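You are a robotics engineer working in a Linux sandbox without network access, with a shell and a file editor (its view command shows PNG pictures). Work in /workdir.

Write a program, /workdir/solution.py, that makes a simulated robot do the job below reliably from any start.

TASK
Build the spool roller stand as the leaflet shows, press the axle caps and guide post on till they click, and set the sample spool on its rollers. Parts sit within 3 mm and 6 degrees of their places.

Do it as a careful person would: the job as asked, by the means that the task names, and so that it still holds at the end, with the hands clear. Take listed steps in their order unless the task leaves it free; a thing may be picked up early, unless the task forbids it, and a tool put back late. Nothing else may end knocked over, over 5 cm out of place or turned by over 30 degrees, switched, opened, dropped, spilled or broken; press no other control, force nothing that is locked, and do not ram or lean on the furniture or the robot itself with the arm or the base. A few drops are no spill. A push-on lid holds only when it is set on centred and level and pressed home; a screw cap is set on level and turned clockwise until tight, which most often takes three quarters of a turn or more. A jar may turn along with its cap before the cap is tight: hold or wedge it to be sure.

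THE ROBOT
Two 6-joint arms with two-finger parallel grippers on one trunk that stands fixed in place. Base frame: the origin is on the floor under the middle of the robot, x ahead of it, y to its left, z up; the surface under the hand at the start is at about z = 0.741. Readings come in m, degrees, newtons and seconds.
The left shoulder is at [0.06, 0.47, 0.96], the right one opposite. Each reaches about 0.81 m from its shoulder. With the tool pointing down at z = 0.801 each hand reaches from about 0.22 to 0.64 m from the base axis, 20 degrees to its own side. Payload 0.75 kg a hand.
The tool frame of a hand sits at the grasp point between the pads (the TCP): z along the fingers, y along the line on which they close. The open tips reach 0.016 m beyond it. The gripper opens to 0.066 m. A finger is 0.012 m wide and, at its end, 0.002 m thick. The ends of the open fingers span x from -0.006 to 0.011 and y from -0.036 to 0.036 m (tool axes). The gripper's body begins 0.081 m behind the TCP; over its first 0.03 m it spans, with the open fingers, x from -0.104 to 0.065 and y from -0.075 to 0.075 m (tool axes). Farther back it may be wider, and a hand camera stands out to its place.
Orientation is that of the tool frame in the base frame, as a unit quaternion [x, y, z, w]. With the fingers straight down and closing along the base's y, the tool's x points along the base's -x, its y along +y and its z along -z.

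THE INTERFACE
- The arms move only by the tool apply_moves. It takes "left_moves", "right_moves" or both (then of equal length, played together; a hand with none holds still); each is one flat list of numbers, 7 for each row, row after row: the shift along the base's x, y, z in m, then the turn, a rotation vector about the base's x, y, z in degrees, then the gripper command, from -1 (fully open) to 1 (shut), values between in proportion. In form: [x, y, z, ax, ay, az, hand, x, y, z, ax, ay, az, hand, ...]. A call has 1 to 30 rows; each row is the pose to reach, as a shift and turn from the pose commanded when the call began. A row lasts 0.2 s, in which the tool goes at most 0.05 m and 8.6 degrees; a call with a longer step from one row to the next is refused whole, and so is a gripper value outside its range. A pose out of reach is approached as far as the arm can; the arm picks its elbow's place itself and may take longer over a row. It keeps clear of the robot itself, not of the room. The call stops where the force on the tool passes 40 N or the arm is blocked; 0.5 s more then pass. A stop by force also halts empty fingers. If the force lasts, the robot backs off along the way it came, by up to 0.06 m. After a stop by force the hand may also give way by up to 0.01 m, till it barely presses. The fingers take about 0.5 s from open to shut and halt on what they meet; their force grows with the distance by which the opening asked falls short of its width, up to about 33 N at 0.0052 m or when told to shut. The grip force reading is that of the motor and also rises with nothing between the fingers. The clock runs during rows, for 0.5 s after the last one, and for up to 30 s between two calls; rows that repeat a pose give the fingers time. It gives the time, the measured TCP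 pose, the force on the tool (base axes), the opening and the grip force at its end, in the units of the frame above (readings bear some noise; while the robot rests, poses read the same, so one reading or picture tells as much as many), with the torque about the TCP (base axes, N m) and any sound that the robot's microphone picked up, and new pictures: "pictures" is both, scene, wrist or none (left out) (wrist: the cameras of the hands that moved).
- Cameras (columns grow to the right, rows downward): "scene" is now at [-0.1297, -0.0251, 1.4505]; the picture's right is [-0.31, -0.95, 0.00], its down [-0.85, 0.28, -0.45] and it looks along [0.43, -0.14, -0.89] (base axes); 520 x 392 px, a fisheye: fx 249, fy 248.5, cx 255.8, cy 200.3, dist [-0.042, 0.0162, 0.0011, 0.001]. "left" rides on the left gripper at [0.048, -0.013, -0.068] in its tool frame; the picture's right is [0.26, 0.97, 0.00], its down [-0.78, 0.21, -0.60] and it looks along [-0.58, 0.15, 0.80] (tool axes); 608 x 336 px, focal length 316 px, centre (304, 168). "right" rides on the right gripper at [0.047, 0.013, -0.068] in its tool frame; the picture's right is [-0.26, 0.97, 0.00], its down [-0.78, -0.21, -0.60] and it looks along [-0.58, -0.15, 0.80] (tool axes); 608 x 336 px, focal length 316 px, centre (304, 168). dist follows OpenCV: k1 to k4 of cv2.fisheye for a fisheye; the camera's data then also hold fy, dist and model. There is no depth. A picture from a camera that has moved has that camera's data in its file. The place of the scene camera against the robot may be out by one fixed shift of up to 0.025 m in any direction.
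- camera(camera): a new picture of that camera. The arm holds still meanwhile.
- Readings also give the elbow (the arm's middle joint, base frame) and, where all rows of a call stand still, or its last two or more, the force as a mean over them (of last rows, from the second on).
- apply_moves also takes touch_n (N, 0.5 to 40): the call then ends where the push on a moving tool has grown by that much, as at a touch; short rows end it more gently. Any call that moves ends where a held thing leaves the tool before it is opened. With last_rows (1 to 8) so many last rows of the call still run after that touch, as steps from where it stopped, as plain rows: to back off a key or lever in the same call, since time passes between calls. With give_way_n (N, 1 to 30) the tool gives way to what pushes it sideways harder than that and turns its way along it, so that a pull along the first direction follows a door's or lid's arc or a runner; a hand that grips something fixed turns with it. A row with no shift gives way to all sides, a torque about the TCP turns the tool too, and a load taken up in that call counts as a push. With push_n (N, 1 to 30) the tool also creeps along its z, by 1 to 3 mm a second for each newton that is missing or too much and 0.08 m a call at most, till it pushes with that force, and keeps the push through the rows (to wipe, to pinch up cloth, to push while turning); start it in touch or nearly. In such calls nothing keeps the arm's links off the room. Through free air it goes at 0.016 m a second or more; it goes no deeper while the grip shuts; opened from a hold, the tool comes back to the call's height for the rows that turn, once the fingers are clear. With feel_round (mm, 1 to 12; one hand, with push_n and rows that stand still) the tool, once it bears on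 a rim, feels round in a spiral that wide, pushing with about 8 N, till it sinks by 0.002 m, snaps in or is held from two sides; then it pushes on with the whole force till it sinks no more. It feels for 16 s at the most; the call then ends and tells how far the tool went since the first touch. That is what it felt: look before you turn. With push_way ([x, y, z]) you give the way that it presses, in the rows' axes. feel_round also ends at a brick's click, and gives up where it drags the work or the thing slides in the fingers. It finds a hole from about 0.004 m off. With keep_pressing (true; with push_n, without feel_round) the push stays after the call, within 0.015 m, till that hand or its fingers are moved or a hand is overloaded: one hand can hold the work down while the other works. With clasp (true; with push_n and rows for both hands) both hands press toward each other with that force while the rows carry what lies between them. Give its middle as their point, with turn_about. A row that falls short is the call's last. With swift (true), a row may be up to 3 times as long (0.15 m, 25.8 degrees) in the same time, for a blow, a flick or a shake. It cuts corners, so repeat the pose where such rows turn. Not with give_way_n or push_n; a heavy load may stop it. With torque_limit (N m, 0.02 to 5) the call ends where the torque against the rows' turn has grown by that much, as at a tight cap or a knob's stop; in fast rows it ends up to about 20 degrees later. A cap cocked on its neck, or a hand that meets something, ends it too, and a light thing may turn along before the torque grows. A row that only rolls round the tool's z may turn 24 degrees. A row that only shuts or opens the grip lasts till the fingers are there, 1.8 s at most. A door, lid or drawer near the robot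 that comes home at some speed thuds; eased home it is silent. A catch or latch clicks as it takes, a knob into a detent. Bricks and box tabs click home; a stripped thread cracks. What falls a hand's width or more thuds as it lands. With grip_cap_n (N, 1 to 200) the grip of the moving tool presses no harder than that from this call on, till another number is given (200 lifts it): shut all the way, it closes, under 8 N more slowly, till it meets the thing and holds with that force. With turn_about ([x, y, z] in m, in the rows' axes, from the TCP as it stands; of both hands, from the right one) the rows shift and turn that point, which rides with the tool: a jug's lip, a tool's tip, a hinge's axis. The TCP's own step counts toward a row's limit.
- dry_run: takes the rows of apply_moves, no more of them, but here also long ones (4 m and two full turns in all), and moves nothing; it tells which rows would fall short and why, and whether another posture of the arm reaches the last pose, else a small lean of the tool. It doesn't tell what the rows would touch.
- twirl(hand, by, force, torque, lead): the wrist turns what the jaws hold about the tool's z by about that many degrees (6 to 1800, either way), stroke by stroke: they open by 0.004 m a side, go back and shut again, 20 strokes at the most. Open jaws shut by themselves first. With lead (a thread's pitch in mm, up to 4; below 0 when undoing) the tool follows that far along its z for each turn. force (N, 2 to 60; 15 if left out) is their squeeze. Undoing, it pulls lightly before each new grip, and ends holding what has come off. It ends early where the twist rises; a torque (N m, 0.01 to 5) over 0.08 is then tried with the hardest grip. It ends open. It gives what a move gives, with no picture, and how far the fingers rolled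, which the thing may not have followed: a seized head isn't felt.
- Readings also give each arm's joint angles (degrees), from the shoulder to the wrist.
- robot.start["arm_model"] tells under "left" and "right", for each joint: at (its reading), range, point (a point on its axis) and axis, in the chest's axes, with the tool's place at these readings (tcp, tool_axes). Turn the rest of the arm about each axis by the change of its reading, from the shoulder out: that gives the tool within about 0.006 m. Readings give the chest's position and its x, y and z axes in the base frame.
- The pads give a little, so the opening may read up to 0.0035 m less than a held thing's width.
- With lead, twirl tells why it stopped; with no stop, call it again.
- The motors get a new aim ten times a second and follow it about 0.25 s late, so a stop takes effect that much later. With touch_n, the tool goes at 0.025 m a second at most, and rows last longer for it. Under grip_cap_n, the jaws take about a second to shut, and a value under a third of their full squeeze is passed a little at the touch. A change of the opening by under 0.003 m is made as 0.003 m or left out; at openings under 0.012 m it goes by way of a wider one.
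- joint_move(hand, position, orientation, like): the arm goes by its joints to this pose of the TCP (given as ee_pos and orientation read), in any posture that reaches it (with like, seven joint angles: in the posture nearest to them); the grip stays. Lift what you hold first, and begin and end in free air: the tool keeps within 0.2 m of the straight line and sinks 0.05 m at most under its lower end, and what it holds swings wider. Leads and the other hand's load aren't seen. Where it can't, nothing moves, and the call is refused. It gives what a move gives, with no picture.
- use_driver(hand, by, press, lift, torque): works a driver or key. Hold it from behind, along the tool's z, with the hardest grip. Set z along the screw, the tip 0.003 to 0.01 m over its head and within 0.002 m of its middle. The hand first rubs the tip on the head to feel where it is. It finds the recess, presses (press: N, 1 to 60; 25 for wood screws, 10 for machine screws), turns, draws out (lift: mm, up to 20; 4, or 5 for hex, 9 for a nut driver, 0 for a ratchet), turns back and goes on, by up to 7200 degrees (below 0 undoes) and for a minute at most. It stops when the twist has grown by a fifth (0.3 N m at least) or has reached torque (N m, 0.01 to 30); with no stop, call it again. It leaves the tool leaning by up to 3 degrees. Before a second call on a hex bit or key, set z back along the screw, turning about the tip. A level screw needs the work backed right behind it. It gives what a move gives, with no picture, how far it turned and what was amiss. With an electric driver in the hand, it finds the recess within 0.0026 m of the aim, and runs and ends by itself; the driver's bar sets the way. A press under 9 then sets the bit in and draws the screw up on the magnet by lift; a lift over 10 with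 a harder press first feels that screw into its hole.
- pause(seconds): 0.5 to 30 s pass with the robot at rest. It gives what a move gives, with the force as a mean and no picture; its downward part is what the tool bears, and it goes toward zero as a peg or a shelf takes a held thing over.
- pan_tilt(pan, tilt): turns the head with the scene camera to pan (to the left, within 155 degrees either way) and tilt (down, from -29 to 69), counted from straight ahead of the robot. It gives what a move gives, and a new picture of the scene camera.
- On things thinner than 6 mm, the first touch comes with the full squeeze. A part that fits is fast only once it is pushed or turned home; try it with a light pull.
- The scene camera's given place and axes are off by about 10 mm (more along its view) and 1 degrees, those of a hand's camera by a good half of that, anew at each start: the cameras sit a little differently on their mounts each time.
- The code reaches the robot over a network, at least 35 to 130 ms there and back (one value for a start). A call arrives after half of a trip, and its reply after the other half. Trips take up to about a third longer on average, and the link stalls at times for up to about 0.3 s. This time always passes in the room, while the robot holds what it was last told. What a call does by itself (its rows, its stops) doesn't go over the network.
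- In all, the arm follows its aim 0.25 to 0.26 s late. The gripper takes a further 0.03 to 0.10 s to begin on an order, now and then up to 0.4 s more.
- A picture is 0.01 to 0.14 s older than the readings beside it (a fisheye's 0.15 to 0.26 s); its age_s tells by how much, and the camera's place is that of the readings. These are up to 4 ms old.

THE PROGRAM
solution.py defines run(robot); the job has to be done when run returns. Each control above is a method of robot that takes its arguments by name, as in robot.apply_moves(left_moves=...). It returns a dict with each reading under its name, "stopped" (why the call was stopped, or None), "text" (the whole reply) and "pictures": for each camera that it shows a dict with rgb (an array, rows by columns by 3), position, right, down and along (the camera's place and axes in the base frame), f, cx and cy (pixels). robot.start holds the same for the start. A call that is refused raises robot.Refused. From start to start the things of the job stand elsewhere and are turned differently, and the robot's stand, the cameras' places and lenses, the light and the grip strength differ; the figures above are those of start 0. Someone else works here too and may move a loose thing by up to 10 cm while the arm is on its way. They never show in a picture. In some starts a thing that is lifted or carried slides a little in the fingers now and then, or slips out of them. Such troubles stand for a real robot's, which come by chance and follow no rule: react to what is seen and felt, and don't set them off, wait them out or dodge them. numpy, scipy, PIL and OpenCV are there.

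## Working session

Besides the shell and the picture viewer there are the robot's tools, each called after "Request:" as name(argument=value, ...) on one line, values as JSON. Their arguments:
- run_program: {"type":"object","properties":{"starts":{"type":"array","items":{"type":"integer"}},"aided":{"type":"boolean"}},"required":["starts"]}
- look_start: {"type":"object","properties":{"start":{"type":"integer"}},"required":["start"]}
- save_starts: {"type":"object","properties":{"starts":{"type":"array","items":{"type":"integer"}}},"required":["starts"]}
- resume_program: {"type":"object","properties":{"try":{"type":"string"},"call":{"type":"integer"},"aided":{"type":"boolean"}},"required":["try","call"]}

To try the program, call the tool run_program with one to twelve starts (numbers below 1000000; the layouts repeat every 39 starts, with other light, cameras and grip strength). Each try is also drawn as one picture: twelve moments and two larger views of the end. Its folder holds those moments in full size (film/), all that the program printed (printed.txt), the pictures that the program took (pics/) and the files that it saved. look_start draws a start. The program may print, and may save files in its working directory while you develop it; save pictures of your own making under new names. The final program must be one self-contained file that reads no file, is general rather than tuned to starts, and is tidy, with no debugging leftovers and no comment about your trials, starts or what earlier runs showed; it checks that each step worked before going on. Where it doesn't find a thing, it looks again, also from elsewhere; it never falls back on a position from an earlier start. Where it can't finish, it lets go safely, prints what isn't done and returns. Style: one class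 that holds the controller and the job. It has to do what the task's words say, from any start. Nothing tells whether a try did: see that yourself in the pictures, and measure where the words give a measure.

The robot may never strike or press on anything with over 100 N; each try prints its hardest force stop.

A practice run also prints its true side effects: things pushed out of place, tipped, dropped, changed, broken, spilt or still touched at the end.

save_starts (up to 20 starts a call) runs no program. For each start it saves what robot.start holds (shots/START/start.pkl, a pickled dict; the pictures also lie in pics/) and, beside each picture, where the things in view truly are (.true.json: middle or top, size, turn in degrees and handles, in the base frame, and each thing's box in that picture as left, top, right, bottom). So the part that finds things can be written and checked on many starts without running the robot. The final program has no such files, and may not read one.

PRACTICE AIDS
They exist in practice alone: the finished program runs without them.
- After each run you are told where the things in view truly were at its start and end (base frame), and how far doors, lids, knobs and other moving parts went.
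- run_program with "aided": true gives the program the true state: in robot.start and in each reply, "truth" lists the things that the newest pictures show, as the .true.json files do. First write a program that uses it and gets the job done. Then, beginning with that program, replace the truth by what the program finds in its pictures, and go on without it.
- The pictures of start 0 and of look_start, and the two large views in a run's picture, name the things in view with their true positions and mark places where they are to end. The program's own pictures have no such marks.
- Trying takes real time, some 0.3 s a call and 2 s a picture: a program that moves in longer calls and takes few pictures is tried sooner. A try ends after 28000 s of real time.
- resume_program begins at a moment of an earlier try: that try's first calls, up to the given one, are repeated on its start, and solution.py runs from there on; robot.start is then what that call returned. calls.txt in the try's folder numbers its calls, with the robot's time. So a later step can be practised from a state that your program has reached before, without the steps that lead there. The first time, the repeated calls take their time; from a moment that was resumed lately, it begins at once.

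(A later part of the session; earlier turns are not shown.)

Request:
resume_program(try="070_start2", call=930, aided=true)

```text
start 2: the program ran to its end; ended at 1325 s after 30 calls; force stops 0; side effects: none; picture: runs/080_start2/film.png
truly, at the start (base frame, m): roller stand base middle [0.331, -0.004, 0.761], turned -2.0 degrees; blue bearing middle [0.404, 0.276, 0.769], turned 158.0 degrees; blue bearing middle [0.377, 0.209, 0.769], turned 158.0 degrees; blue bearing middle [0.465, 0.252, 0.769], turned 158.0 degrees; blue bearing middle [0.438, 0.185, 0.769], turned 158.0 degrees; flanged roller middle [0.516, 0.192, 0.771], turned 158.0 degrees; flanged roller middle [0.581, 0.166, 0.771], turned 158.0 degrees; steel axle middle [0.394, -0.247, 0.767], turned 9.0 degrees; steel axle middle [0.446, -0.237, 0.767], turned 9.0 degrees; small sample spool middle [0.552, -0.214, 0.823], turned 11.0 degrees; filament guide post middle [0.311, -0.147, 0.782], turned -55.0 degrees; bearing rack middle [0.488, 0.203, 0.759], turned -112.0 degrees; axle rack middle [0.5, -0.224, 0.758], turned -79.0 degrees
truly, at the end (base frame, m): roller stand base middle [0.344, 0.005, 0.761], turned -105.0 degrees; blue bearing middle [0.411, 0.025, 0.773], turned -42.0 degrees; blue bearing middle [0.334, 0.045, 0.773], turned 165.0 degrees; flanged roller middle [0.402, -0.009, 0.772], turned -15.0 degrees; flanged roller middle [0.325, 0.01, 0.772], turned 165.0 degrees; steel axle middle [0.398, -0.027, 0.773], turned -15.0 degrees; steel axle middle [0.446, -0.237, 0.767], turned 9.0 degrees; small sample spool middle [0.552, -0.214, 0.823], turned 11.0 degrees; filament guide post middle [0.311, -0.147, 0.782], turned -55.0 degrees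; bearing rack middle [0.485, 0.205, 0.759], turned -112.0 degrees; axle rack middle [0.5, -0.224, 0.758], turned -79.0 degrees; ring gear middle [0.379, -0.499, 0.761], turned -93.0 degrees; planet gear middle [0.486, -0.399, 0.761], turned -86.0 degrees; planet gear middle [0.507, -0.475, 0.761], turned -93.0 degrees; red bearing middle [0.276, -0.604, 0.752], turned -93.0 degrees; planet gear middle [0.565, -0.417, 0.761], turned -79.0 degrees
EXC RuntimeError('the fingers missed the base') ['build:1663', 'persist:1686', 'mount:1622', 'press_home:1452', 'hold_base:1372', 'close_on:1265']
27 calls 3 pics 1324.9 s; real 29
```

```bash
cd /workdir && tools/fd.sh 080 | sed 's/R;//g' | cut -c1-2500; grep -c REFUSED runs/080*/ev.txt
```

```text
6 seat 6:17.1 -1 .73.2 ;27 EXC RuntimeError('the fingers missed the base'):'build:1;27 27 calls 3 pics 1324.9 s; real 29 ;
0
```

```bash
cd /workdir && python3 - <<'E'
import pickle
L=pickle.load(open('runs/080_start2/log.pkl','rb'))
print([(round(c[2]['left_grip_width']*1000,1),c[2]['left_grip_force']) for c in L['calls'][-9:] if not isinstance(c[2],str) and 'left_grip_width' in c[2]])
exec(open('solution.py').read().split('# ======== DEV')[0])
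R=ROLLER.shape
for lean in (20,28,36,44,52):
  for x in (-14,-8,-2,4):
    for by in (2,4):
      g=pinches((x,0,23),Y,24,[-lean],by)[0]
      w=[w for w in np.arange(34,21,-1.) if collide(hand_shapes(w)[0],g.tool,R,at(z=23),0) or collide(hand_shapes(w)[0],g.tool,BASE.shape,at(y=-60),0)]
      print((lean,x,by),w[0],end='; ')
  print()
E
```

```text
[(33.2, 0.1), (33.2, 0.2), (33.2, 0.0), (26.2, 32.3), (35.2, 0.0), (35.2, 0.1), (35.2, 0.0), (35.2, 0.1), (35.2, 0.0)]
(20, -14, 2) 23.0; (20, -14, 4) 23.0; (20, -8, 2) 23.0; (20, -8, 4) 23.0; (20, -2, 2) 23.0; (20, -2, 4) 23.0; (20, 4, 2) 23.0; (20, 4, 4) 23.0; 
(28, -14, 2) 23.0; (28, -14, 4) 25.0; (28, -8, 2) 23.0; (28, -8, 4) 23.0; (28, -2, 2) 23.0; (28, -2, 4) 23.0; (28, 4, 2) 23.0; (28, 4, 4) 23.0; 
(36, -14, 2) 25.0; (36, -14, 4) 26.0; (36, -8, 2) 23.0; (36, -8, 4) 23.0; (36, -2, 2) 23.0; (36, -2, 4) 23.0; (36, 4, 2) 23.0; (36, 4, 4) 23.0; 
(44, -14, 2) 26.0; (44, -14, 4) 26.0; (44, -8, 2) 23.0; (44, -8, 4) 23.0; (44, -2, 2) 23.0; (44, -2, 4) 23.0; (44, 4, 2) 23.0; (44, 4, 4) 23.0; 
(52, -14, 2) 27.0; (52, -14, 4) 28.0; (52, -8, 2) 25.0; (52, -8, 4) 24.0; (52, -2, 2) 23.0; (52, -2, 4) 23.0; (52, 4, 2) 23.0; (52, 4, 4) 23.0; 
```

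```bash
cd /workdir && cat > /tmp/e.py <<'E'
exec(open('/workdir/tools/ed.py').read())
fn('roller_holds','''
def roller_holds(y):
    """The grips on a seated roller's far flange, which keep the whole row from climbing out of its pockets."""
    return [grip for (x, lean), roll in product(((-14, 52), (-17, 44), (-19, 36)), (0, -15, 15))
            for grip in pinches((x, y, 23), at(turn=X * roll)[:3, 1], 26, [-lean], 4, (52 - lean) / 16 + abs(roll) / 30, 11)]
''')
E
python3 /tmp/e.py; python3 tools/resume.py 070_start2 p6 tools/xr.py tools/x16.py
```

```text
070_start2 call 930
```

Request:
resume_program(try="070_start2", call=930, aided=true)

```text
start 2: the program ran to its end; ended at 1494 s after 225 calls; force stops 0; side effects: none; picture: runs/081_start2/film.png
truly, at the start (base frame, m): roller stand base middle [0.331, -0.004, 0.761], turned -2.0 degrees; blue bearing middle [0.404, 0.276, 0.769], turned 158.0 degrees; blue bearing middle [0.377, 0.209, 0.769], turned 158.0 degrees; blue bearing middle [0.465, 0.252, 0.769], turned 158.0 degrees; blue bearing middle [0.438, 0.185, 0.769], turned 158.0 degrees; flanged roller middle [0.516, 0.192, 0.771], turned 158.0 degrees; flanged roller middle [0.581, 0.166, 0.771], turned 158.0 degrees; steel axle middle [0.394, -0.247, 0.767], turned 9.0 degrees; steel axle middle [0.446, -0.237, 0.767], turned 9.0 degrees; small sample spool middle [0.552, -0.214, 0.823], turned 11.0 degrees; filament guide post middle [0.311, -0.147, 0.782], turned -55.0 degrees; bearing rack middle [0.488, 0.203, 0.759], turned -112.0 degrees; axle rack middle [0.5, -0.224, 0.758], turned -79.0 degrees
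truly, at the end (base frame, m): roller stand base middle [0.347, 0.009, 0.761], turned -104.0 degrees; blue bearing middle [0.414, 0.031, 0.775], turned -53.0 degrees; blue bearing middle [0.397, -0.039, 0.773], turned -20.0 degrees; blue bearing middle [0.336, 0.049, 0.773], turned 166.0 degrees; blue bearing middle [0.319, -0.021, 0.773], turned -14.0 degrees; flanged roller middle [0.405, -0.006, 0.773], turned -8.0 degrees; flanged roller middle [0.327, 0.013, 0.772], turned 166.0 degrees; steel axle middle [0.402, -0.019, 0.773], turned -20.0 degrees; steel axle middle [0.446, -0.237, 0.767], turned 9.0 degrees; small sample spool middle [0.552, -0.214, 0.823], turned 11.0 degrees; filament guide post middle [0.311, -0.147, 0.782], turned -55.0 degrees; axle rack middle [0.5, -0.224, 0.758], turned -79.0 degrees; bearing rack middle [0.485, 0.205, 0.759], turned -112.0 degrees; planet gear middle [0.486, -0.399, 0.761], turned -86.0 degrees; blue t-shirt middle [0.499, 0.632, 0.771], its own corners (two of the hem, then the upper outer ends) [[0.448, 0.611, 0.752], [0.504, 0.638, 0.751], [0.529, 0.569, 0.75], [0.461, 0.749, 0.75]], the middle of its top edge [0.546, 0.665, 0.751], 22% lying open; planet gear middle [0.565, -0.417, 0.761], turned -79.0 degrees
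222 calls 33 pics 1494.0 s; real 354
```

```bash
cd /workdir && tools/fd.sh 081 | sed 's/R;//g' | cut -c1-2500; grep -c REFUSED runs/081*/ev.txt
```

```text
6 seat 6:17.2 -1.1 .93.6 ;39 r B344,5 |-37 -0 0 t-5 |36 -1 0 t-6 |18 0 0 t0 ;v0 0 57.8 5:-4 -1 -1;45 r B344,5 |-37 -0 0 t-5 |36 -1 0 t-5 |18 0 0 t0 ;v0 0 54.9 8:-3 0 -1;50 r B344,5 |-37 -0 0 t-5 |36 -1 0 t-5 |18 0 0 t0 ;v2 2 51.9 4:-2 0 -1;55 r B344,5 |-37 -0 0 t-5 |35 0 0 t-5 |18 0 0 t0 ;v2 2 48.5 6:-1 0 -1;60 r B344,5 |-37 -0 0 t-5 |35 0 0 t-5 |1 -0 0 t2 |18 0 0 t-1;v6 10 47.8 5:-1 0 -1;65 r B344,5 |-37 -0 0 t-7 |35 0 0 t-5 |1 -0 0 t2 |17 -0 0 t0;v10 18 47.1 12:-1 1 -1;72 r B344,5 |-38 1 0 t-7 |34 0 0 t-6 |0 1 0 t2 |16 1 0 t0 ;v10 28 45.4 19:-1 1 -2;77 r B345,6 |-37 -0 1 t-8 |36 -1 0 t-6 |1 0 0 t2 |16 -0 0 t-;v10 27 45.1 1:-1 1 -2;82 r B345,6 |-37 -0 1 t-8 |36 -1 0 t-5 |1 0 0 t2 |16 -0 0 t-;v10 26 44.9 15:-1 1 -2;86 r B345,6 |-37 -0 1 t-8 |36 -1 0 t-6 |1 0 0 t2 |16 -0 0 t-;v10 26 44.9 23:-1 1 -2;92 r B345,6 |-37 -0 1 t-8 |35 0 0 t-5 |1 0 0 t2 |15 0 0 t-1 ;v14 26 44.7 10:-1 1 -2;98 r B345,6 |-37 -0 1 t-8 |35 0 0 t-5 |1 -0 0 t2 |15 0 0 t-1;v16 25 44.5 17:-1 1 -2;104 r B345,6 |-38 -0 1 t-8 |35 0 0 t-5 |1 -0 0 t2 |15 0 0 t-;v20 24 44.5 22:-2 1 -2;110 r B345,6 |-38 -0 1 t-9 |34 0 0 t-6 |1 -0 0 t2 |15 0 0 t-;v22 25 44.5 20:-2 1 -2;116 r B345,6 |-38 -0 1 t-9 |34 0 0 t-6 |1 -0 0 t2 |15 0 0 t-;v23 25 44.4 32:-2 1 -2;122 r B345,7 |-37 1 1 t-9 |35 0 0 t-6 |0 1 0 t2 |15 0 0 t-1 ;v19 24 44.4 37:-3 1 -2;128 r B345,7 |-38 1 1 t-9 |35 0 0 t-6 |0 1 0 t2 |15 0 0 t-1 ;v22 24 44.4 17:-3 1 -2;134 r B345,7 |-38 1 1 t-9 |34 0 0 t-6 |0 1 0 t2 |14 1 0 t-1 ;v23 23 44 18:-3 1 -2;140 r B345,7 |-38 1 1 t-9 |34 0 0 t-6 |0 1 0 t2 |14 1 0 t-1 ;v23 23 44 31:-3 1 -2;146 r B346,7 |-38 -0 1 t-9 |34 0 0 t-6 |1 -0 0 t2 |14 0 0 t-;v22 23 44 34:-4 1 -2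;152 r B346,8 |-37 1 1 t-9 |35 0 0 t-6 |1 -0 1 t2 |14 0 0 t-1;v23 23 43.9 23:-4 1 -2;158 r B346,8 |-38 1 1 t-9 |35 0 0 t-6 |1 -0 1 t2 |14 0 0 t-1;v22 22 43.9 34:-4 1 -2;164 r B346,8 |-38 1 1 t-9 |34 0 0 t-6 |1 -0 1 t2 |14 0 0 t-1;v22 22 43.9 27:-4 1 -2;170 r B346,8 |-38 1 1 t-9 |34 0 0 t-6 |1 -0 1 t2 |14 0 0 t-1;v22 22 43.9 29:-4 1 -2;176 r B346,8 |-38 1 1 t-9 |34 0 0 t-5 |1 -0 1 t2 |14 0 0 t-1;v22 22 43.9 29:-4 1 -2;182 r B346,8 |-38 1 1 t-9 |34 0 0 t-5 |0 1 1 t2 |14 0 0 t-1 ;v22 22 43.9 28:-5 1 -2;188 r B346,9 |-37 1 1 t-9 |35 0 0 t-5 |1 1 1 t2 |14 0 0 t-1 ;v22 22 43.9 16:-5 2 -2;222 seat 6:13.4 -.8 .24.2 ;222 222 calls 33 pics 1494 s; real 354 ;
39
```

```bash
cd /workdir && cat > tools/x17.py <<'E'

def mount(self, n):
    thing = self.parts[n]
    arm, goal = self.seize(thing, self.step_station(n, self.base.pose))
    self.lift(arm); self.glide(arm, pose(Z * 0.12) @ arm.pose)
    def tell():
        self.look(arm); T = LAST.truth; A = [t for t in T if t['name'] == 'steel axle' and t['centre'][2] > 0.8]
        if A: print(A[0]['tilt'], [(t['name'][:4], round(1000 * norm(np.subtract(t['centre'], A[0]['centre']))), t['tilt']) for t in T if t['centre'][2] > 0.8 and t['name'][:4] in ('blue', 'flan')])
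    tell(); T = arm.pose; ax = self.base.pose[:3, 1]
    for a in (20, 40, 55, 70):
        self.drive(arm, inverse(arm.side, moved(T, np.r_[0, 0, 0, ax * a * DEG]))); self.robot.pause(seconds=2); tell()
    self.robot.apply_moves(**{arm.side + '_moves': [0, 0, .03, 0, 0, 0, 1, 0, 0, 0, 0, 0, 0, 1] * 5}); tell()
    sys.exit()
Builder.mount = mount
E
python3 tools/resume.py 070_start2 p6 tools/x17.py
```

```text
070_start2 call 930
```

Request:
resume_program(try="070_start2", call=930, aided=true)

```text
start 2: the program ran to its end; ended at 1337 s after 50 calls; force stops 0; side effects: rs axle is still touched; picture: runs/082_start2/film.png
truly, at the start (base frame, m): roller stand base middle [0.331, -0.004, 0.761], turned -2.0 degrees; blue bearing middle [0.404, 0.276, 0.769], turned 158.0 degrees; blue bearing middle [0.377, 0.209, 0.769], turned 158.0 degrees; blue bearing middle [0.465, 0.252, 0.769], turned 158.0 degrees; blue bearing middle [0.438, 0.185, 0.769], turned 158.0 degrees; flanged roller middle [0.516, 0.192, 0.771], turned 158.0 degrees; flanged roller middle [0.581, 0.166, 0.771], turned 158.0 degrees; steel axle middle [0.394, -0.247, 0.767], turned 9.0 degrees; steel axle middle [0.446, -0.237, 0.767], turned 9.0 degrees; small sample spool middle [0.552, -0.214, 0.823], turned 11.0 degrees; filament guide post middle [0.311, -0.147, 0.782], turned -55.0 degrees; bearing rack middle [0.488, 0.203, 0.759], turned -112.0 degrees; axle rack middle [0.5, -0.224, 0.758], turned -79.0 degrees
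truly, at the end (base frame, m): roller stand base middle [0.344, 0.005, 0.761], turned -104.0 degrees; blue bearing middle [0.4, -0.02, 1.034], turned 64.0 degrees; blue bearing middle [0.393, -0.044, 0.967], turned 36.0 degrees; flanged roller middle [0.397, -0.033, 0.997], turned 55.0 degrees; flanged roller middle [0.324, 0.01, 0.772], turned 166.0 degrees; steel axle middle [0.395, -0.038, 0.983], turned -89.0 degrees; steel axle middle [0.446, -0.237, 0.767], turned 9.0 degrees; small sample spool middle [0.552, -0.214, 0.823], turned 11.0 degrees; filament guide post middle [0.311, -0.147, 0.782], turned -55.0 degrees; axle rack middle [0.5, -0.224, 0.758], turned -79.0 degrees; bearing rack middle [0.485, 0.205, 0.759], turned -112.0 degrees; blue t-shirt middle [0.499, 0.632, 0.771], its own corners (two of the hem, then the upper outer ends) [[0.448, 0.611, 0.752], [0.504, 0.638, 0.751], [0.529, 0.569, 0.75], [0.461, 0.749, 0.75]], the middle of its top edge [0.546, 0.665, 0.751], 22% lying open; planet gear middle [0.486, -0.399, 0.761], turned -86.0 degrees; roller stand leaflet middle [0.796, -0.061, 0.882], turned -97.0 degrees; planet gear middle [0.565, -0.417, 0.761], turned -79.0 degrees
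47 calls 7 pics 1337.0 s; real 55
```

```bash
cd /workdir && python3 tools/ev.py 082 0 9999 '^(PRINT|TEXT)' | cut -c1-120; ls runs/082*/pics | tail -7
```

```text
31 90 [('blue', 16, 84), ('flan', 20, 90)] 
35 70 [('blue', 17, 104), ('flan', 15, 110)] 
38 50 [('blue', 18, 124), ('flan', 15, 130)] 
41 35 [('blue', 17, 139), ('flan', 15, 145)] 
45 20 [('blue', 17, 154), ('flan', 15, 159)] 
47 21 [('blue', 17, 154), ('flan', 15, 159)] 
47 47 calls 7 pics 1337 s; real 55 
1044_right.png
994_right.json
994_right.png
996_left.json
996_left.png
997_right.json
997_right.png
```

```bash
cd /workdir && cat > /tmp/e.py <<'E'
exec(open('/workdir/tools/ed.py').read())
fn('vice','''
def vice(hook, butt, lean, way, out):
    """The tool pose with one fingertip at a hook and the other so far out from a part's end when that is home."""
    outer = butt + X * np.sign(butt[0]) * out
    closing = unit(outer - hook)
    along = apply(pose(turn=closing * lean * DEG), closing * closing[2] - Z)
    return frame((outer + hook) / 2, along, way * closing) @ pose(-FINGERTIPS)
''')
fn('vices','''
def vices(hook, butt, lean, out, cost=0, holds=()):
    """The grips that squeeze a part, which stands so far out, toward something on the stand."""
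    shut, ends = norm(np.subtract(butt, hook)), np.array([hook, butt]) * MM
    return [Record(tool=vice(*ends, lean, way, out * MM), at=partial(vice, *ends, lean, way), shut=shut * MM,
                   opening=min(66, round(shut + out + 10)), cost=cost, holds=holds) for way in (1, -1)]


def head_vices(y):
    """The vices between an axle's head and the V block under the roller."""
    return [grip for side in (1, -1) for grip in vices(
        (14, y + 12.6 * side, 9.5), (58, y + 2 * side, 10.5), -40 * side, 16, holds=roller_holds(y))]


def cap_vices(y):
    """The vices between a cap and the roller's flange."""
    return [grip for lean in range(-30, 31, 10) for grip in vices(
        *apply(pose((0, y, 23), X * lean * DEG), [(-26, 0, 12.5), (-58, 0, 4)]), -lean, 3, (lean / 25) ** 2)]
''')
sub("vices(at(y=y), 49, roller_holds(y))","head_vices(y)")
sub("vices(at(y=y, turn=Z * 180), 34)","cap_vices(y)")
fn('squeeze','''
    def squeeze(self, arm, grip, way, helper, limit):
        """Shuts the fingers like a vice, till a snap or till they get no further.

        The hand follows as the span shrinks. Where the stand is held, the arm adds a push of its own up
        to a limit in newtons.
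        """
        snaps, out, push, clamp, stalls = self.snaps, np.inf, 0, 0, 0
        while (self.snaps == snaps or clamp < 12) and out > -6 * MM and stalls < (8 if out > 0 else 2):
            before, hardest = arm.width, arm.opening < arm.width / MM - 10.5
            if not hardest:
                self.set_fingers(arm, arm.opening - 3.2)
            clamp, out = self.reply[arm.side + '_grip_force'], arm.width - grip.shut
            spare = 33 - norm(self.reply[arm.side + '_contact_force'])
            push = min(push + min(4 if push < 8 else 3 * (stalls > 0), spare), clamp, limit)
            tool = self.base.pose @ grip.at(out)
            miss = apply(arm.pose - tool, FINGERTIPS)
            if helper:
                self.brace(helper, way * push)
                tool = pose(way * (miss @ way - 0.7 * MM)) @ tool
            arm.push = wrench(-way * push + 4 * tool[:3, 2])
            self.drive(arm, inverse(arm.side, tool @ at(z=1)), free=False)
            stalls = stalls + 1 if hardest and before - arm.width < 0.25 * MM else 0
            print('dbg vice', round(push), round(clamp), round(out / MM, 1), round(33 - spare), (self.base.pose[:3, :3].T @ miss / MM).round())
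        self.set_fingers(arm, arm.width / MM - 2.5)
''')
sub("grip.at_span(31.5 + out / MM)","grip.at(min(out, (OPEN - 3) * MM - grip.shut))")
sub("self.squeeze(arm, grip, helper,","self.squeeze(arm, grip, self.base.pose[:3, :3] @ step.way, helper,")
E
python3 /tmp/e.py; sed -i "s/print('r', rel/print('dbg feed', rel/" tools/x16.py; python3 tools/resume.py 070_start2 p6 tools/xr.py tools/x16.py; cat tools/st.py | head -20; cat > /tmp/t.py <<'E'
exec(open('/workdir/tools/st.py').read())
b=state('070_start2','p6')
for n in (6,7,8,9):
    t0=time.time()
    p=b.pressing(n,b.base.pose,n<8); print(n, p and (p.side,round(p.cost,1), p.backing and (p.backing.grip.cost,round(p.backing.strength))),round(time.time()-t0,1))
E
python3 /tmp/t.py
```

```text
070_start2 call 930
# exec after solution.py: state(RUN, step) gives a Builder without a robot
import glob, pickle
def state(run, step):
    d = sorted(glob.glob(f'/workdir/runs/{run}*'),key=len)[0]; L = pickle.load(open(d + '/log.pkl', 'rb'))
    b = Builder(Record(start=L['start'])); unsnap(b, L['states'][step][1]); return bTraceback (most recent call last):
  File "/tmp/t.py", line 2, in <module>
    b=state('070_start2','p6')
  File "<string>", line 5, in state
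NameError: name 'Builder' is not defined
```

```bash
cd /workdir && sed -i '1i exec(open("/workdir/solution.py").read())' /tmp/t.py; python3 /tmp/t.py
```

```text
(no output)
```

```bash
cd /workdir && echo "
print = _print" >> tools/st.py; python3 /tmp/t.py
```

```text
6 None 0.1
7 None 0.0
8 ('left', np.float64(0.1), False) 0.0
9 ('left', np.float64(0.0), False) 0.0
```

```bash
cd /workdir && cat > /tmp/t2.py <<'E'
exec(open("/workdir/solution.py").read());exec(open('/workdir/tools/st.py').read())
b=state('070_start2','p6'); B=b.base.pose
for n in (6,7):
    obs=sum(b.stand(n+1,B),[]); ahead=pose(-.02*B[:3,0])
    def why(side,g):
        T=B@g.tool; s=strain(side,np.array([T,T@BACK_OFF])).max()-2*(1+T[2,2])
        hit=[k for k,o in enumerate(obs) if not all(is_clear(side,U,g.opening,[o],0) for U in (T,T@BACK_OFF))]
        return f'{s:.1f}{hit}'+'T'*(not is_clear(side,T,g.opening,[],b.table))
    print(n,'vice',[why('right',g) for g in STEPS[n].presses])
    H=STEPS[n].presses[0].holds
    print(' hold',[why('left',g) for g in H])
    for g in STEPS[n].presses:
        print('  ',[max([-1]+[a for a in (0,10,20,30,40) if is_clear('left',B@h.tool,h.opening,hand_bodies(pose(-a*MM*B[:3,0])@B@g.tool,66),0)]) for h in H])
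E
python3 /tmp/t2.py | tr -d "'"
```

```text
6 vice [inf[], inf[], 0.1[], 0.2[]]
 hold [0.3[], 0.1[11]T, 0.3[], 0.2[0, 11]T, 0.3[], 0.1[0, 11]T, 0.2[], 0.1[], 0.2[], 0.2[], 0.2[], 0.1[], 0.2[], 0.1[], 0.1[], 0.2[], 0.2[], 0.1[]]
   [10, 10, 10, 10, 0, 0, 0, 10, 0, 10, -1, 0, -1, 0, -1, 0, -1, -1]
   [10, 10, 10, 10, 0, 0, 10, 10, 10, 10, -1, 0, 0, 0, 10, 10, -1, -1]
   [10, 10, 0, 0, 10, 10, 10, 10, -1, 0, 10, 10, 0, 0, -1, -1, 10, 10]
   [10, 10, 0, 0, 10, 10, 0, 10, -1, 0, 0, 10, -1, 0, -1, -1, -1, 0]
7 vice [0.4[], 0.2[], 0.1[0], 0.2[]]
 hold [0.4[], 0.1[11]T, 0.4[], 0.2[0]T, 0.3[], 0.1[0]T, 0.3[], 0.1[], 0.3[], 0.2[], 0.3[], 0.1[], 0.2[], 0.1[], 0.2[], 0.2[], 0.2[], 0.1[]]
   [10, 10, 10, 10, 0, 0, 0, 10, 0, 10, -1, 0, -1, 0, -1, 0, -1, -1]
   [10, 10, 10, 10, 0, 0, 10, 10, 10, 10, -1, 0, 0, 0, 10, 10, -1, -1]
   [10, 10, 0, 0, 10, 10, 10, 10, -1, 0, 10, 10, 0, 0, -1, -1, 10, 10]
   [10, 10, 0, 0, 10, 10, 0, 10, -1, 0, 0, 10, -1, 0, -1, -1, -1, 0]
```

```bash
cd /workdir && sed -i 's/ahead = pose(-20 \* MM/ahead = pose(-10 * MM/' src/74_handle.py && python3 tools/resume.py 070_start2 p6 tools/xr.py tools/x16.py && python3 /tmp/t.py
```

```text
070_start2 call 930
6 ('right', np.float64(0.9), (0.0, 30)) 0.1
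7 ('right', np.float64(1.0), (0.0, 31)) 0.0
8 ('left', np.float64(0.1), False) 0.0
9 ('left', np.float64(0.0), False) 0.0
```

Request:
resume_program(try="070_start2", call=930, aided=true)

```text
start 2: the program ran to its end; ended at 1474 s after 152 calls; force stops 0; side effects: none; picture: runs/083_start2/film.png
truly, at the start (base frame, m): roller stand base middle [0.331, -0.004, 0.761], turned -2.0 degrees; blue bearing middle [0.404, 0.276, 0.769], turned 158.0 degrees; blue bearing middle [0.377, 0.209, 0.769], turned 158.0 degrees; blue bearing middle [0.465, 0.252, 0.769], turned 158.0 degrees; blue bearing middle [0.438, 0.185, 0.769], turned 158.0 degrees; flanged roller middle [0.516, 0.192, 0.771], turned 158.0 degrees; flanged roller middle [0.581, 0.166, 0.771], turned 158.0 degrees; steel axle middle [0.394, -0.247, 0.767], turned 9.0 degrees; steel axle middle [0.446, -0.237, 0.767], turned 9.0 degrees; small sample spool middle [0.552, -0.214, 0.823], turned 11.0 degrees; filament guide post middle [0.311, -0.147, 0.782], turned -55.0 degrees; bearing rack middle [0.488, 0.203, 0.759], turned -112.0 degrees; axle rack middle [0.5, -0.224, 0.758], turned -79.0 degrees
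truly, at the end (base frame, m): roller stand base middle [0.346, 0.006, 0.761], turned -103.0 degrees; blue bearing middle [0.417, 0.042, 0.772], turned -91.0 degrees; blue bearing middle [0.396, -0.042, 0.773], turned -23.0 degrees; blue bearing middle [0.335, 0.046, 0.773], turned 167.0 degrees; blue bearing middle [0.318, -0.024, 0.773], turned -13.0 degrees; flanged roller middle [0.404, -0.008, 0.772], turned -14.0 degrees; flanged roller middle [0.326, 0.01, 0.772], turned 167.0 degrees; steel axle middle [0.404, -0.01, 0.773], turned -13.0 degrees; steel axle middle [0.446, -0.237, 0.767], turned 9.0 degrees; small sample spool middle [0.552, -0.214, 0.823], turned 11.0 degrees; filament guide post middle [0.311, -0.147, 0.782], turned -55.0 degrees; axle rack middle [0.5, -0.224, 0.758], turned -79.0 degrees; planet gear middle [0.486, -0.399, 0.761], turned -86.0 degrees; bearing rack middle [0.485, 0.205, 0.759], turned -112.0 degrees; blue t-shirt middle [0.499, 0.632, 0.771], its own corners (two of the hem, then the upper outer ends) [[0.448, 0.611, 0.752], [0.504, 0.638, 0.751], [0.529, 0.569, 0.75], [0.461, 0.749, 0.75]], the middle of its top edge [0.546, 0.665, 0.751], 22% lying open; planet gear middle [0.565, -0.417, 0.761], turned -79.0 degrees
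149 calls 20 pics 1473.4 s; real 306
```

```bash
cd /workdir && tools/fd.sh 083 | sed 's/R;//g' | cut -c1-2500; grep -c REFUSED runs/083*/ev.txt
```

```text
6 seat 6:17.1 -.9 .73.5 ;27 TEXT right hand out of reach, approached as far as the ar;B344,5 |-37 -0 0 t-5 |36 -1 0 t-6 |18 0 0 t0 ;v0 0 17.8 3:0 0 -1;B344,5 |-37 -0 0 t-5 |36 -1 0 t-5 |18 0 0 t0 ;v4 5 16.1 8:0 1 -1;B344,5 |-38 -0 3 t-6 |35 -1 1 t-5 |-0 -0 1 t2 |1;v8 13 15.1 2:0 1 -1;B344,5 |-39 -1 8 t-15 |35 -1 2 t-4 |1 -0 5 t5 |1;v8 13 11.1 18:0 1 -1;B344,5 |-41 -1 12 t-14 |35 -1 3 t-2 |-0 -1 7 t7 ;v8 14 8.9 6:0 2 -1;B344,5 |-45 -1 13 t-13 |35 -1 3 t-1 |-0 -0 7 t8 ;v8 12 5.4 12:-1 2 -1;B344,5 |-48 -1 16 t-11 |35 -1 3 t0 |1 -0 8 t9 |6;v8 12 2.1 4:-1 1 -1;B344,6 |-49 1 17 t-11 |36 -1 3 t0 |1 0 8 t10 |3 ;v8 13 -.8 10:-1 1 -1;B345,6 |-51 -2 15 t-12 |36 -1 3 t0 |1 -1 7 t9 |3;v8 30 -1.3 4:-1 1 -1;B345,6 |-51 -2 14 t-12 |36 -1 2 t-1 |1 -1 7 t8 |;v8 30 -1.4 16:-1 2 -1;B345,6 |-51 -2 13 t-12 |36 -1 2 t-1 |1 -1 6 t8 |;v8 30 -1.4 4:-1 2 -1;B345,6 |-52 -2 13 t-12 |36 -1 2 t-1 |1 -1 6 t8 ;v8 30 -1.4 10:-1 2 -1;B345,6 |-52 -2 13 t-12 |36 -1 2 t-1 |1 -1 6 t8 ;v11 30 -1.4 10:-1 2 -1;149 149 calls 20 pics 1473.4 s; real 306 ;
4
```

```bash
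cd /workdir && python3 - <<'E'
import pickle
for r in ('081','083'):
    L=pickle.load(open(f'runs/{r}_start2/log.pkl','rb'))
    C=[(i,c[2]) for i,c in enumerate(L['calls']) if not isinstance(c[2],str) and 'left_grip_width' in c[2]]
    print([(i,round(c['left_grip_width']*1000,1),round(c['left_grip_force']),round(c['left_ee_pos'][2]*1000),round(c['left_contact_force'][2])) for i,c in C[10:62:4]])
print([i for i,c in enumerate(L['calls']) if c[0]=='camera'])
E
python3 tools/pics.py 083 2 0.8 $(python3 -c "
import pickle
L=pickle.load(open('/workdir/runs/083_start2/log.pkl','rb'));k=[i for i,c in enumerate(L['calls']) if c[0]=='camera'];print(k[4],k[8])")
```

```text
[(13, 37.2, 0, 798, 2), (17, 37.2, 0, 781, 2), (21, 27.9, 33, 779, 3), (25, 27.9, 33, 779, 19), (30, 27.9, 33, 779, 19), (34, 27.9, 33, 779, 19), (39, 27.9, 33, 779, 19), (43, 27.9, 33, 779, 18), (48, 27.9, 32, 779, 20), (53, 27.9, 33, 779, 19), (58, 27.9, 33, 779, 19), (63, 27.9, 33, 778, 20), (70, 27.9, 33, 778, 20)]
[(13, 37.2, 0, 799, 3), (17, 37.2, 0, 780, 3), (21, 37.2, 0, 779, 2), (25, 27.9, 33, 779, 20), (30, 27.9, 33, 779, 20), (34, 27.9, 33, 779, 20), (38, 27.9, 33, 779, 21), (43, 27.9, 33, 779, 19), (48, 27.9, 33, 779, 20), (53, 27.9, 33, 779, 20), (58, 27.9, 33, 779, 21), (62, 27.9, 33, 779, 20), (67, 27.9, 34, 779, 21)]
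[2, 5, 12, 27, 42, 47, 52, 57, 63, 68, 74, 80, 86, 92, 98, 103, 108, 142, 145, 148]
```

View /workdir/v/a.png

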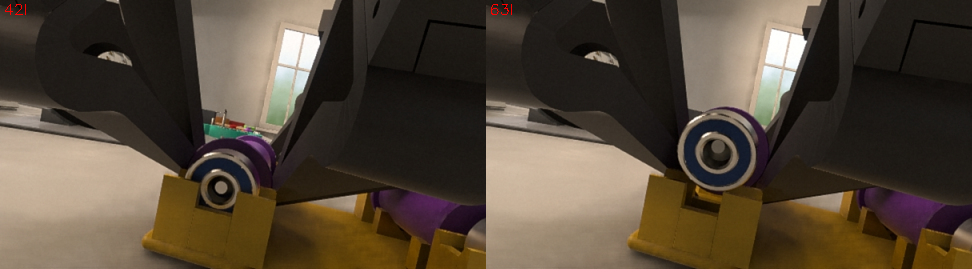

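```bash
cd /workdir && cat > /tmp/e.py <<'E'
exec(open('/workdir/tools/ed.py').read())
fn('roller_holds','')
fn('pocket_holds','''
def far_holds(point, width):
    """The grips on the far end of a row that leave the most room for the other hand."""
    return [grip for lean in (36, 42, 48, 54)
            for grip in pinches(point, Y, width, [-lean], cost=(54 - lean) / 12, spare=40 - width)]
''')
sub("pocket_holds(-36, y)","far_holds((-36, y, 13), 32)")
sub("holds=roller_holds(y)","holds=far_holds((-19, y, 27), 28.5)")
sub('''"""The vices between an axle's head and the V block under the roller."""''','''"""The vices between an axle's head and a V block. The far flange is held, or the row would climb out."""''')
E
python3 /tmp/e.py; python3 tools/resume.py 070_start2 p6 tools/xr.py tools/x16.py && python3 /tmp/t2.py | tr -d "'" | head -6
```

```text
070_start2 call 930
6 vice [inf[], inf[], 0.1[], 0.2[]]
 hold [0.2[], 0.1[], 0.2[], 0.1[], 0.2[], 0.1[], 0.3[], 0.1[11]T]
   [-1, 0, 0, 10, 10, 10, 10, 10]
   [0, 10, 10, 10, 10, 10, 10, 10]
   [0, 10, 10, 10, 10, 10, 10, 10]
   [-1, 0, 0, 10, 10, 10, 10, 10]
```

Request:
resume_program(try="070_start2", call=930, aided=true)

```text
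start 2: the program ran to its end; ended at 1452 s after 155 calls; force stops 0; side effects: none; picture: runs/084_start2/film.png
truly, at the start (base frame, m): roller stand base middle [0.331, -0.004, 0.761], turned -2.0 degrees; blue bearing middle [0.404, 0.276, 0.769], turned 158.0 degrees; blue bearing middle [0.377, 0.209, 0.769], turned 158.0 degrees; blue bearing middle [0.465, 0.252, 0.769], turned 158.0 degrees; blue bearing middle [0.438, 0.185, 0.769], turned 158.0 degrees; flanged roller middle [0.516, 0.192, 0.771], turned 158.0 degrees; flanged roller middle [0.581, 0.166, 0.771], turned 158.0 degrees; steel axle middle [0.394, -0.247, 0.767], turned 9.0 degrees; steel axle middle [0.446, -0.237, 0.767], turned 9.0 degrees; small sample spool middle [0.552, -0.214, 0.823], turned 11.0 degrees; filament guide post middle [0.311, -0.147, 0.782], turned -55.0 degrees; bearing rack middle [0.488, 0.203, 0.759], turned -112.0 degrees; axle rack middle [0.5, -0.224, 0.758], turned -79.0 degrees
truly, at the end (base frame, m): roller stand base middle [0.345, 0.007, 0.761], turned -103.0 degrees; blue bearing middle [0.412, 0.029, 0.773], turned -20.0 degrees; blue bearing middle [0.395, -0.041, 0.773], turned -20.0 degrees; blue bearing middle [0.334, 0.047, 0.773], turned 167.0 degrees; blue bearing middle [0.317, -0.023, 0.773], turned -13.0 degrees; flanged roller middle [0.403, -0.007, 0.772], turned -15.0 degrees; flanged roller middle [0.325, 0.011, 0.772], turned 167.0 degrees; steel axle middle [0.4, -0.022, 0.773], turned -12.0 degrees; steel axle middle [0.446, -0.237, 0.767], turned 9.0 degrees; small sample spool middle [0.552, -0.214, 0.823], turned 11.0 degrees; filament guide post middle [0.311, -0.147, 0.782], turned -55.0 degrees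; axle rack middle [0.5, -0.224, 0.758], turned -79.0 degrees; bearing rack middle [0.485, 0.205, 0.759], turned -112.0 degrees; planet gear middle [0.486, -0.399, 0.761], turned -86.0 degrees; blue t-shirt middle [0.499, 0.632, 0.771], its own corners (two of the hem, then the upper outer ends) [[0.448, 0.611, 0.752], [0.504, 0.638, 0.751], [0.529, 0.569, 0.75], [0.461, 0.749, 0.75]], the middle of its top edge [0.546, 0.665, 0.751], 22% lying open; planet gear middle [0.565, -0.417, 0.761], turned -79.0 degrees
152 calls 20 pics 1452.3 s; real 272
```

```bash
cd /workdir && tools/fd.sh 084 | sed 's/R;//g' | cut -c1-2500; grep -c REFUSED runs/084*/ev.txt
```

```text
6 seat 6:17 -.7 .31.9 ;26 TEXT right hand out of reach, approached as far as the ar;B344,5 |-37 -0 0 t-5 |36 -1 0 t-6 |18 0 0 t0 ;v0 0 17.8 1:-1 0 0;B344,5 |-37 -0 0 t-5 |36 -1 0 t-6 |18 0 0 t0 ;v4 5 16.1 9:0 1 -1;B344,5 |-37 -0 0 t-5 |36 -1 0 t-6 |18 0 0 t0 ;v8 16 15.6 2:0 1 -1;B344,5 |-37 -0 0 t-4 |34 0 0 t-5 |16 -0 0 t0 ;v8 20 14 8:-1 1 -1;B344,6 |-37 -0 0 t-2 |35 0 0 t-4 |1 -0 0 t-2 |16;v8 25 13.5 17:-1 1 -1;B344,6 |-37 -0 0 t-2 |35 0 0 t-5 |1 -0 0 t-2 |16;v8 25 13.5 3:-1 2 -1;B344,6 |-37 -0 0 t-2 |35 0 0 t-5 |1 -0 0 t-2 |16;v8 24 13.5 15:-1 2 -1;B344,6 |-37 -0 0 t-2 |35 0 0 t-5 |0 1 0 t-2 |16 ;v11 24 13.5 15:-1 2 -1;B345,6 |35 -1 0 t-5 |1 -0 0 t-2 |15 -1 0 t1 ;v14 24 13.4 16:-1 2 -1;B345,6 |36 -1 0 t-5 |1 -0 0 t-2 |16 -1 0 t1 ;v17 24 13.4 8:-2 2 -1;B345,6 |36 -0 0 t-5 |1 -0 0 t-2 |16 -1 0 t1 ;v20 24 13.2 7:-2 2 -1;B345,6 |-36 -1 0 t-2 |36 -0 0 t-5 |1 -0 -1 t-2 |;v23 23 13.2 16:-2 2 -1;B344,6 |-37 0 0 t-2 |35 0 0 t-4 |0 1 -1 t-2 |16;v23 23 13 28:-2 2 -1;B345,7 |-35 -0 0 t-2 |36 -0 0 t-5 |2 -0 -1 t-2 ;v23 23 12.8 27:-2 2 -1;152 seat 6:14.5 -.8 .52.7 ;152 152 calls 20 pics 1452.3 s; real 272 ;
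20
```

```bash
cd /workdir && cat > /tmp/e.py <<'E'
exec(open('/workdir/tools/ed.py').read())
fn('far_holds','''
def pocket_holds(y):
    """The grips on a far pocket that leave the most room for the other hand."""
    return [grip for lean in (36, 42, 48, 54)
            for grip in pinches((-36, y, 13), Y, 32, [-lean], cost=(54 - lean) / 12, spare=8)]
''')
sub("far_holds((-36, y, 13), 32)","pocket_holds(y)")
fn('vices','''
def vices(hook, butt, lean, out, cost=0):
    """The grips that squeeze a part, which stands so far out, toward something on the stand."""
    shut, ends = norm(np.subtract(butt, hook)), np.array([hook, butt]) * MM
    return [Record(tool=vice(*ends, lean, way, out * MM), at=partial(vice, *ends, lean, way), shut=shut * MM,
                   opening=min(66, round(shut + out + 7)), cost=cost) for way in (1, -1)]
''')
fn('head_vices','''
def head_vices(y):
    """The vices between the V block under a roller and the axle's head."""
    return [grip for side in (1, -1)
            for grip in vices((14, y + 12.6 * side, 9.5), (58, y + 2 * side, 12), -40 * side, 16)]
''')
fn('cap_vices','''
def flange_vices(y, x, radius):
    """The vices between a roller's far flange and a point beyond it, so far from the axle."""
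    return [grip for lean in range(-30, 31, 10) for grip in vices(
        *apply(pose((0, y, 23), X * lean * DEG), [(-26, 0, 12.5), (x, 0, radius)]), -lean, 2, (lean / 25) ** 2)]
''')
sub("cap_vices(y)","flange_vices(y, -58, 4)")
sub("head_vices(y), pocket_holds(y)) for y in ROWS),","head_vices(y), pocket_holds(y),\n                flange_vices(y, -38.5, 8)) for y in ROWS),")
fn('make_step','''
def make_step(kind, seat, way, depth, nose=0 * X, short=0, presses=(), holds=(), ratchets=()):
    """A step of the leaflet: a part's seat on the base, the way out of it and how far out the part is free.

    The part goes in nose first, while the other hand steadies the base by one of the holds, and is let
    go so far short of its seat. One of the presses then drives it home, helped by one of the ratchets.
    """
    return Record(kind=kind, seat=seat, way=way, depth=depth * MM, nose=nose * MM, short=short * MM,
                  presses=presses, holds=holds, ratchets=ratchets)
''')
fn('backing','''
    def backing(self, number, base, pusher):
        """How the other hand holds the base against a pusher's hand, or None. The stronger both are, the cheaper."""
        step, side = STEPS[number], HANDS[pusher == 'left']
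        plan = choose_touch(side, step.holds, base, sum(self.stand(number + 1, base), []), self.table)
        if plan:
            line = apply(base, step.seat[:3, 3]), base[:3, :3] @ step.way
            plan.strength = min(strength(pusher, *line), strength(side, *line) + TABLE_GRIP)
            plan.cost += (26 / plan.strength) ** 5
        return plan
''')
sub("self.backing(number, base, side, STEPS[number].holds)","self.backing(number, base, side)")
sub("self.backing(number, known, arm.side, step.holds)","self.backing(number, known, arm.side)")
fn('pressing','''
    def pressing(self, number, base, ratchets):
        """The best hand and grip for pressing a step's part home, and one of the ratchets if there are any; or None."""
        plans, obstacles = [], sum(self.stand(max(number, self.done) + 1, base), [])
        for (side, other), grip in product((HANDS, HANDS[::-1]), STEPS[number].presses):
            plan = choose_touch(side, [grip], base, obstacles, self.table)
            if plan:
                plan.ratchet = choose_touch(other, ratchets, base, obstacles, self.table,
                                            [body for T in plan.way for body in hand_bodies(T, grip.opening)])
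                plan.cost += plan.ratchet.cost if plan.ratchet else 0
                if plan.ratchet or not ratchets:
                    plans.append(plan)
        return min(plans, key=lambda plan: plan.cost, default=None)
''')
sub("def choose_touch(side, grips, base, obstacles, table):","def choose_touch(side, grips, base, obstacles, table, other_hand=()):")
sub("""and all(is_clear(side, T, plan.grip.opening, obstacles, table) for T in plan.way)), None)""",
"""and all(is_clear(side, T, plan.grip.opening, other_hand, 0, 6 * MM)
                         and is_clear(side, T, plan.grip.opening, obstacles, table) for T in plan.way)), None)""")
sub("self.pressing(n, spots[k], STEPS[n].kind is AXLE)","self.pressing(n, spots[k], STEPS[n].ratchets)")
fn('hold_base','''
    def hold_base(self, backing):
        """Grips the base and presses it onto the table; returns the arm that does."""
        arm = self.arms[backing.side]
        self.reach_for(arm, backing.grip)
        self.close_on(arm, self.base, backing.grip)
        arm.stay = arm.q
        self.brace(arm, -Z * HOLD_DOWN)
        return arm
''')
fn('brace','''
    def brace(self, arm, force):
        """Has a hand that rests on the stand bear on it with a force."""
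        arm.push = wrench(force)
        self.hop(arm, self.command(arm, arm.stay, 0))
''')
sub("self.brace(helper, way * force)","self.brace(helper, 0.6 * force * way - Z * HOLD_DOWN)")
fn('squeeze','''
    def squeeze(self, arm, grip, helper):
        """Shuts the fingers like a vice, till a snap or till they get no further. The hand follows as they close.

        The fingers can push an axle through one tight bearing, but not through two at once. So whenever
        they stall, the helper's fingers draw the far bearing onto the axle by its play in the pocket.
        """
        snaps, out, clamp, stalls = self.snaps, np.inf, 0, 0
        while (self.snaps == snaps or clamp < 12) and out > -6 * MM and stalls < (5 if out > 0 else 2):
            before, hardest = arm.width, arm.opening < arm.width / MM - 10.5
            if helper and clamp > 17:
                opening = helper.opening
                self.set_fingers(helper, 4)
                print('dbg vice', 'r', round(helper.width / MM, 1))
                self.set_fingers(helper, opening)
            if not hardest:
                self.set_fingers(arm, arm.opening - 3.2)
            clamp, out = self.reply[arm.side + '_grip_force'], arm.width - grip.shut
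            self.drive(arm, inverse(arm.side, self.base.pose @ grip.at(out)), free=False)
            stalls = stalls + 1 if hardest and before - arm.width < 0.25 * MM else 0
            print('dbg vice', round(clamp), round(out / MM, 1), (apply(inv(self.base.pose) @ arm.pose - grip.at(out), FINGERTIPS) / MM).round())
        self.set_fingers(arm, arm.width / MM - 2.5)
''')
fn('press_home','''
    def press_home(self, number, out, ratchets=()):
        """Presses a step's part, which stands so far out of its seat, all the way in."""
        step, plan = STEPS[number], self.pressing(number, self.base.pose, ratchets)
        if not plan:
            raise RuntimeError(f'no hand can press the {step.kind.name} home')
        arm, grip = self.arms[plan.side], plan.grip
        helper = plan.ratchet and self.other(arm)
        self.park(arm if helper else self.other(arm))
        if helper:
            self.reach_for(helper, plan.ratchet.grip)
            self.approach(helper, self.base.pose @ plan.ratchet.grip.tool)
            helper.stay, way = helper.q, self.base.pose[:3, :3] @ step.way
            self.brace(helper, 12 * np.cross(way, np.cross(helper.pose[:3, 2], way)))
        self.reach_for(arm, grip)
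        if step.kind is POST:
            self.approach(arm, self.base.pose @ pose(Z * out) @ grip.tool)
            self.feed(arm, [self.base.pose @ at(z=-12) @ grip.tool], Z, 32)
        else:
            self.approach(arm, self.base.pose @ grip.at(min(out, (OPEN - 3) * MM - grip.shut)))
            self.squeeze(arm, grip, helper)
        self.release(arm)
        if helper:
            self.release(helper)
''')
sub("self.press_home(number - 2, 0, True)","self.press_home(number - 2, 0)")
sub("self.press_home(number, out, step.kind is AXLE or step.kind is CAP and again)","self.press_home(number, out, step.ratchets)")
E
python3 /tmp/e.py; cat > tools/x16.py <<'E'

def persist(self, action, tries):
    for _ in range(tries):
        if action(): return
        if self.parts[self.done].pressed: self.seating(self.done); sys.exit()
Builder.persist = persist
b0 = Builder.set_fingers
def set_fingers(self, arm, w):
    o = self.other(arm); both = o.engaged and arm.engaged and STEPS[self.done].ratchets and self.parts[self.done].pressed
    if both and w > 25: self.robot.apply_moves(**{arm.side + '_moves': [0] * 6 + [1 - 2 * arm.opening / OPEN]}, grip_cap_n=25)
    b0(self, arm, w)
    if both and w < 25: self.look(arm); print('dbg feed', rel(self, STEPS[self.done].seat[1, 3] / MM)[6:])
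Builder.set_fingers = set_fingers
E
python3 tools/resume.py 070_start2 p6 tools/xr.py tools/x16.py; sed -i 's/p=b.pressing.*/p=b.pressing(n,b.base.pose,STEPS[n].ratchets); print(n,p and (p.side,round(p.cost,1),p.ratchet and p.ratchet.grip.cost),round(time.time()-t0,1))/' /tmp/t.py; python3 /tmp/t.py
```

```text
070_start2 call 930
6 ('right', np.float64(0.9), 0.16000000000000003) 0.1
7 ('right', np.float64(0.5), 0.16000000000000003) 0.0
8 ('left', np.float64(0.0), None) 0.0
9 ('left', np.float64(0.0), None) 0.0
```

Request:
resume_program(try="070_start2", call=930, aided=true)

```text
start 2: the program ran to its end; ended at 1580 s after 223 calls; force stops 0; side effects: none; picture: runs/085_start2/film.png
truly, at the start (base frame, m): roller stand base middle [0.331, -0.004, 0.761], turned -2.0 degrees; blue bearing middle [0.404, 0.276, 0.769], turned 158.0 degrees; blue bearing middle [0.377, 0.209, 0.769], turned 158.0 degrees; blue bearing middle [0.465, 0.252, 0.769], turned 158.0 degrees; blue bearing middle [0.438, 0.185, 0.769], turned 158.0 degrees; flanged roller middle [0.516, 0.192, 0.771], turned 158.0 degrees; flanged roller middle [0.581, 0.166, 0.771], turned 158.0 degrees; steel axle middle [0.394, -0.247, 0.767], turned 9.0 degrees; steel axle middle [0.446, -0.237, 0.767], turned 9.0 degrees; small sample spool middle [0.552, -0.214, 0.823], turned 11.0 degrees; filament guide post middle [0.311, -0.147, 0.782], turned -55.0 degrees; bearing rack middle [0.488, 0.203, 0.759], turned -112.0 degrees; axle rack middle [0.5, -0.224, 0.758], turned -79.0 degrees
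truly, at the end (base frame, m): roller stand base middle [0.341, -0.001, 0.761], turned -95.0 degrees; blue bearing middle [0.404, 0.03, 0.773], turned -16.0 degrees; blue bearing middle [0.396, -0.041, 0.775], turned -23.0 degrees; blue bearing middle [0.324, 0.037, 0.773], turned 175.0 degrees; blue bearing middle [0.318, -0.035, 0.773], turned -5.0 degrees; flanged roller middle [0.4, -0.007, 0.773], turned 175.0 degrees; flanged roller middle [0.321, 0.001, 0.772], turned 175.0 degrees; steel axle middle [0.4, -0.011, 0.774], turned -5.0 degrees; steel axle middle [0.446, -0.237, 0.767], turned 9.0 degrees; small sample spool middle [0.552, -0.214, 0.823], turned 11.0 degrees; black axle cap middle [0.317, 0.307, 0.758], turned 60.0 degrees; black axle cap middle [0.288, 0.151, 0.758], turned 62.0 degrees; filament guide post middle [0.311, -0.147, 0.782], turned -55.0 degrees; axle rack middle [0.5, -0.224, 0.758], turned -79.0 degrees; planet gear middle [0.486, -0.399, 0.761], turned -86.0 degrees; bearing rack middle [0.485, 0.205, 0.759], turned -112.0 degrees
220 calls 55 pics 1579.5 s; real 514
```

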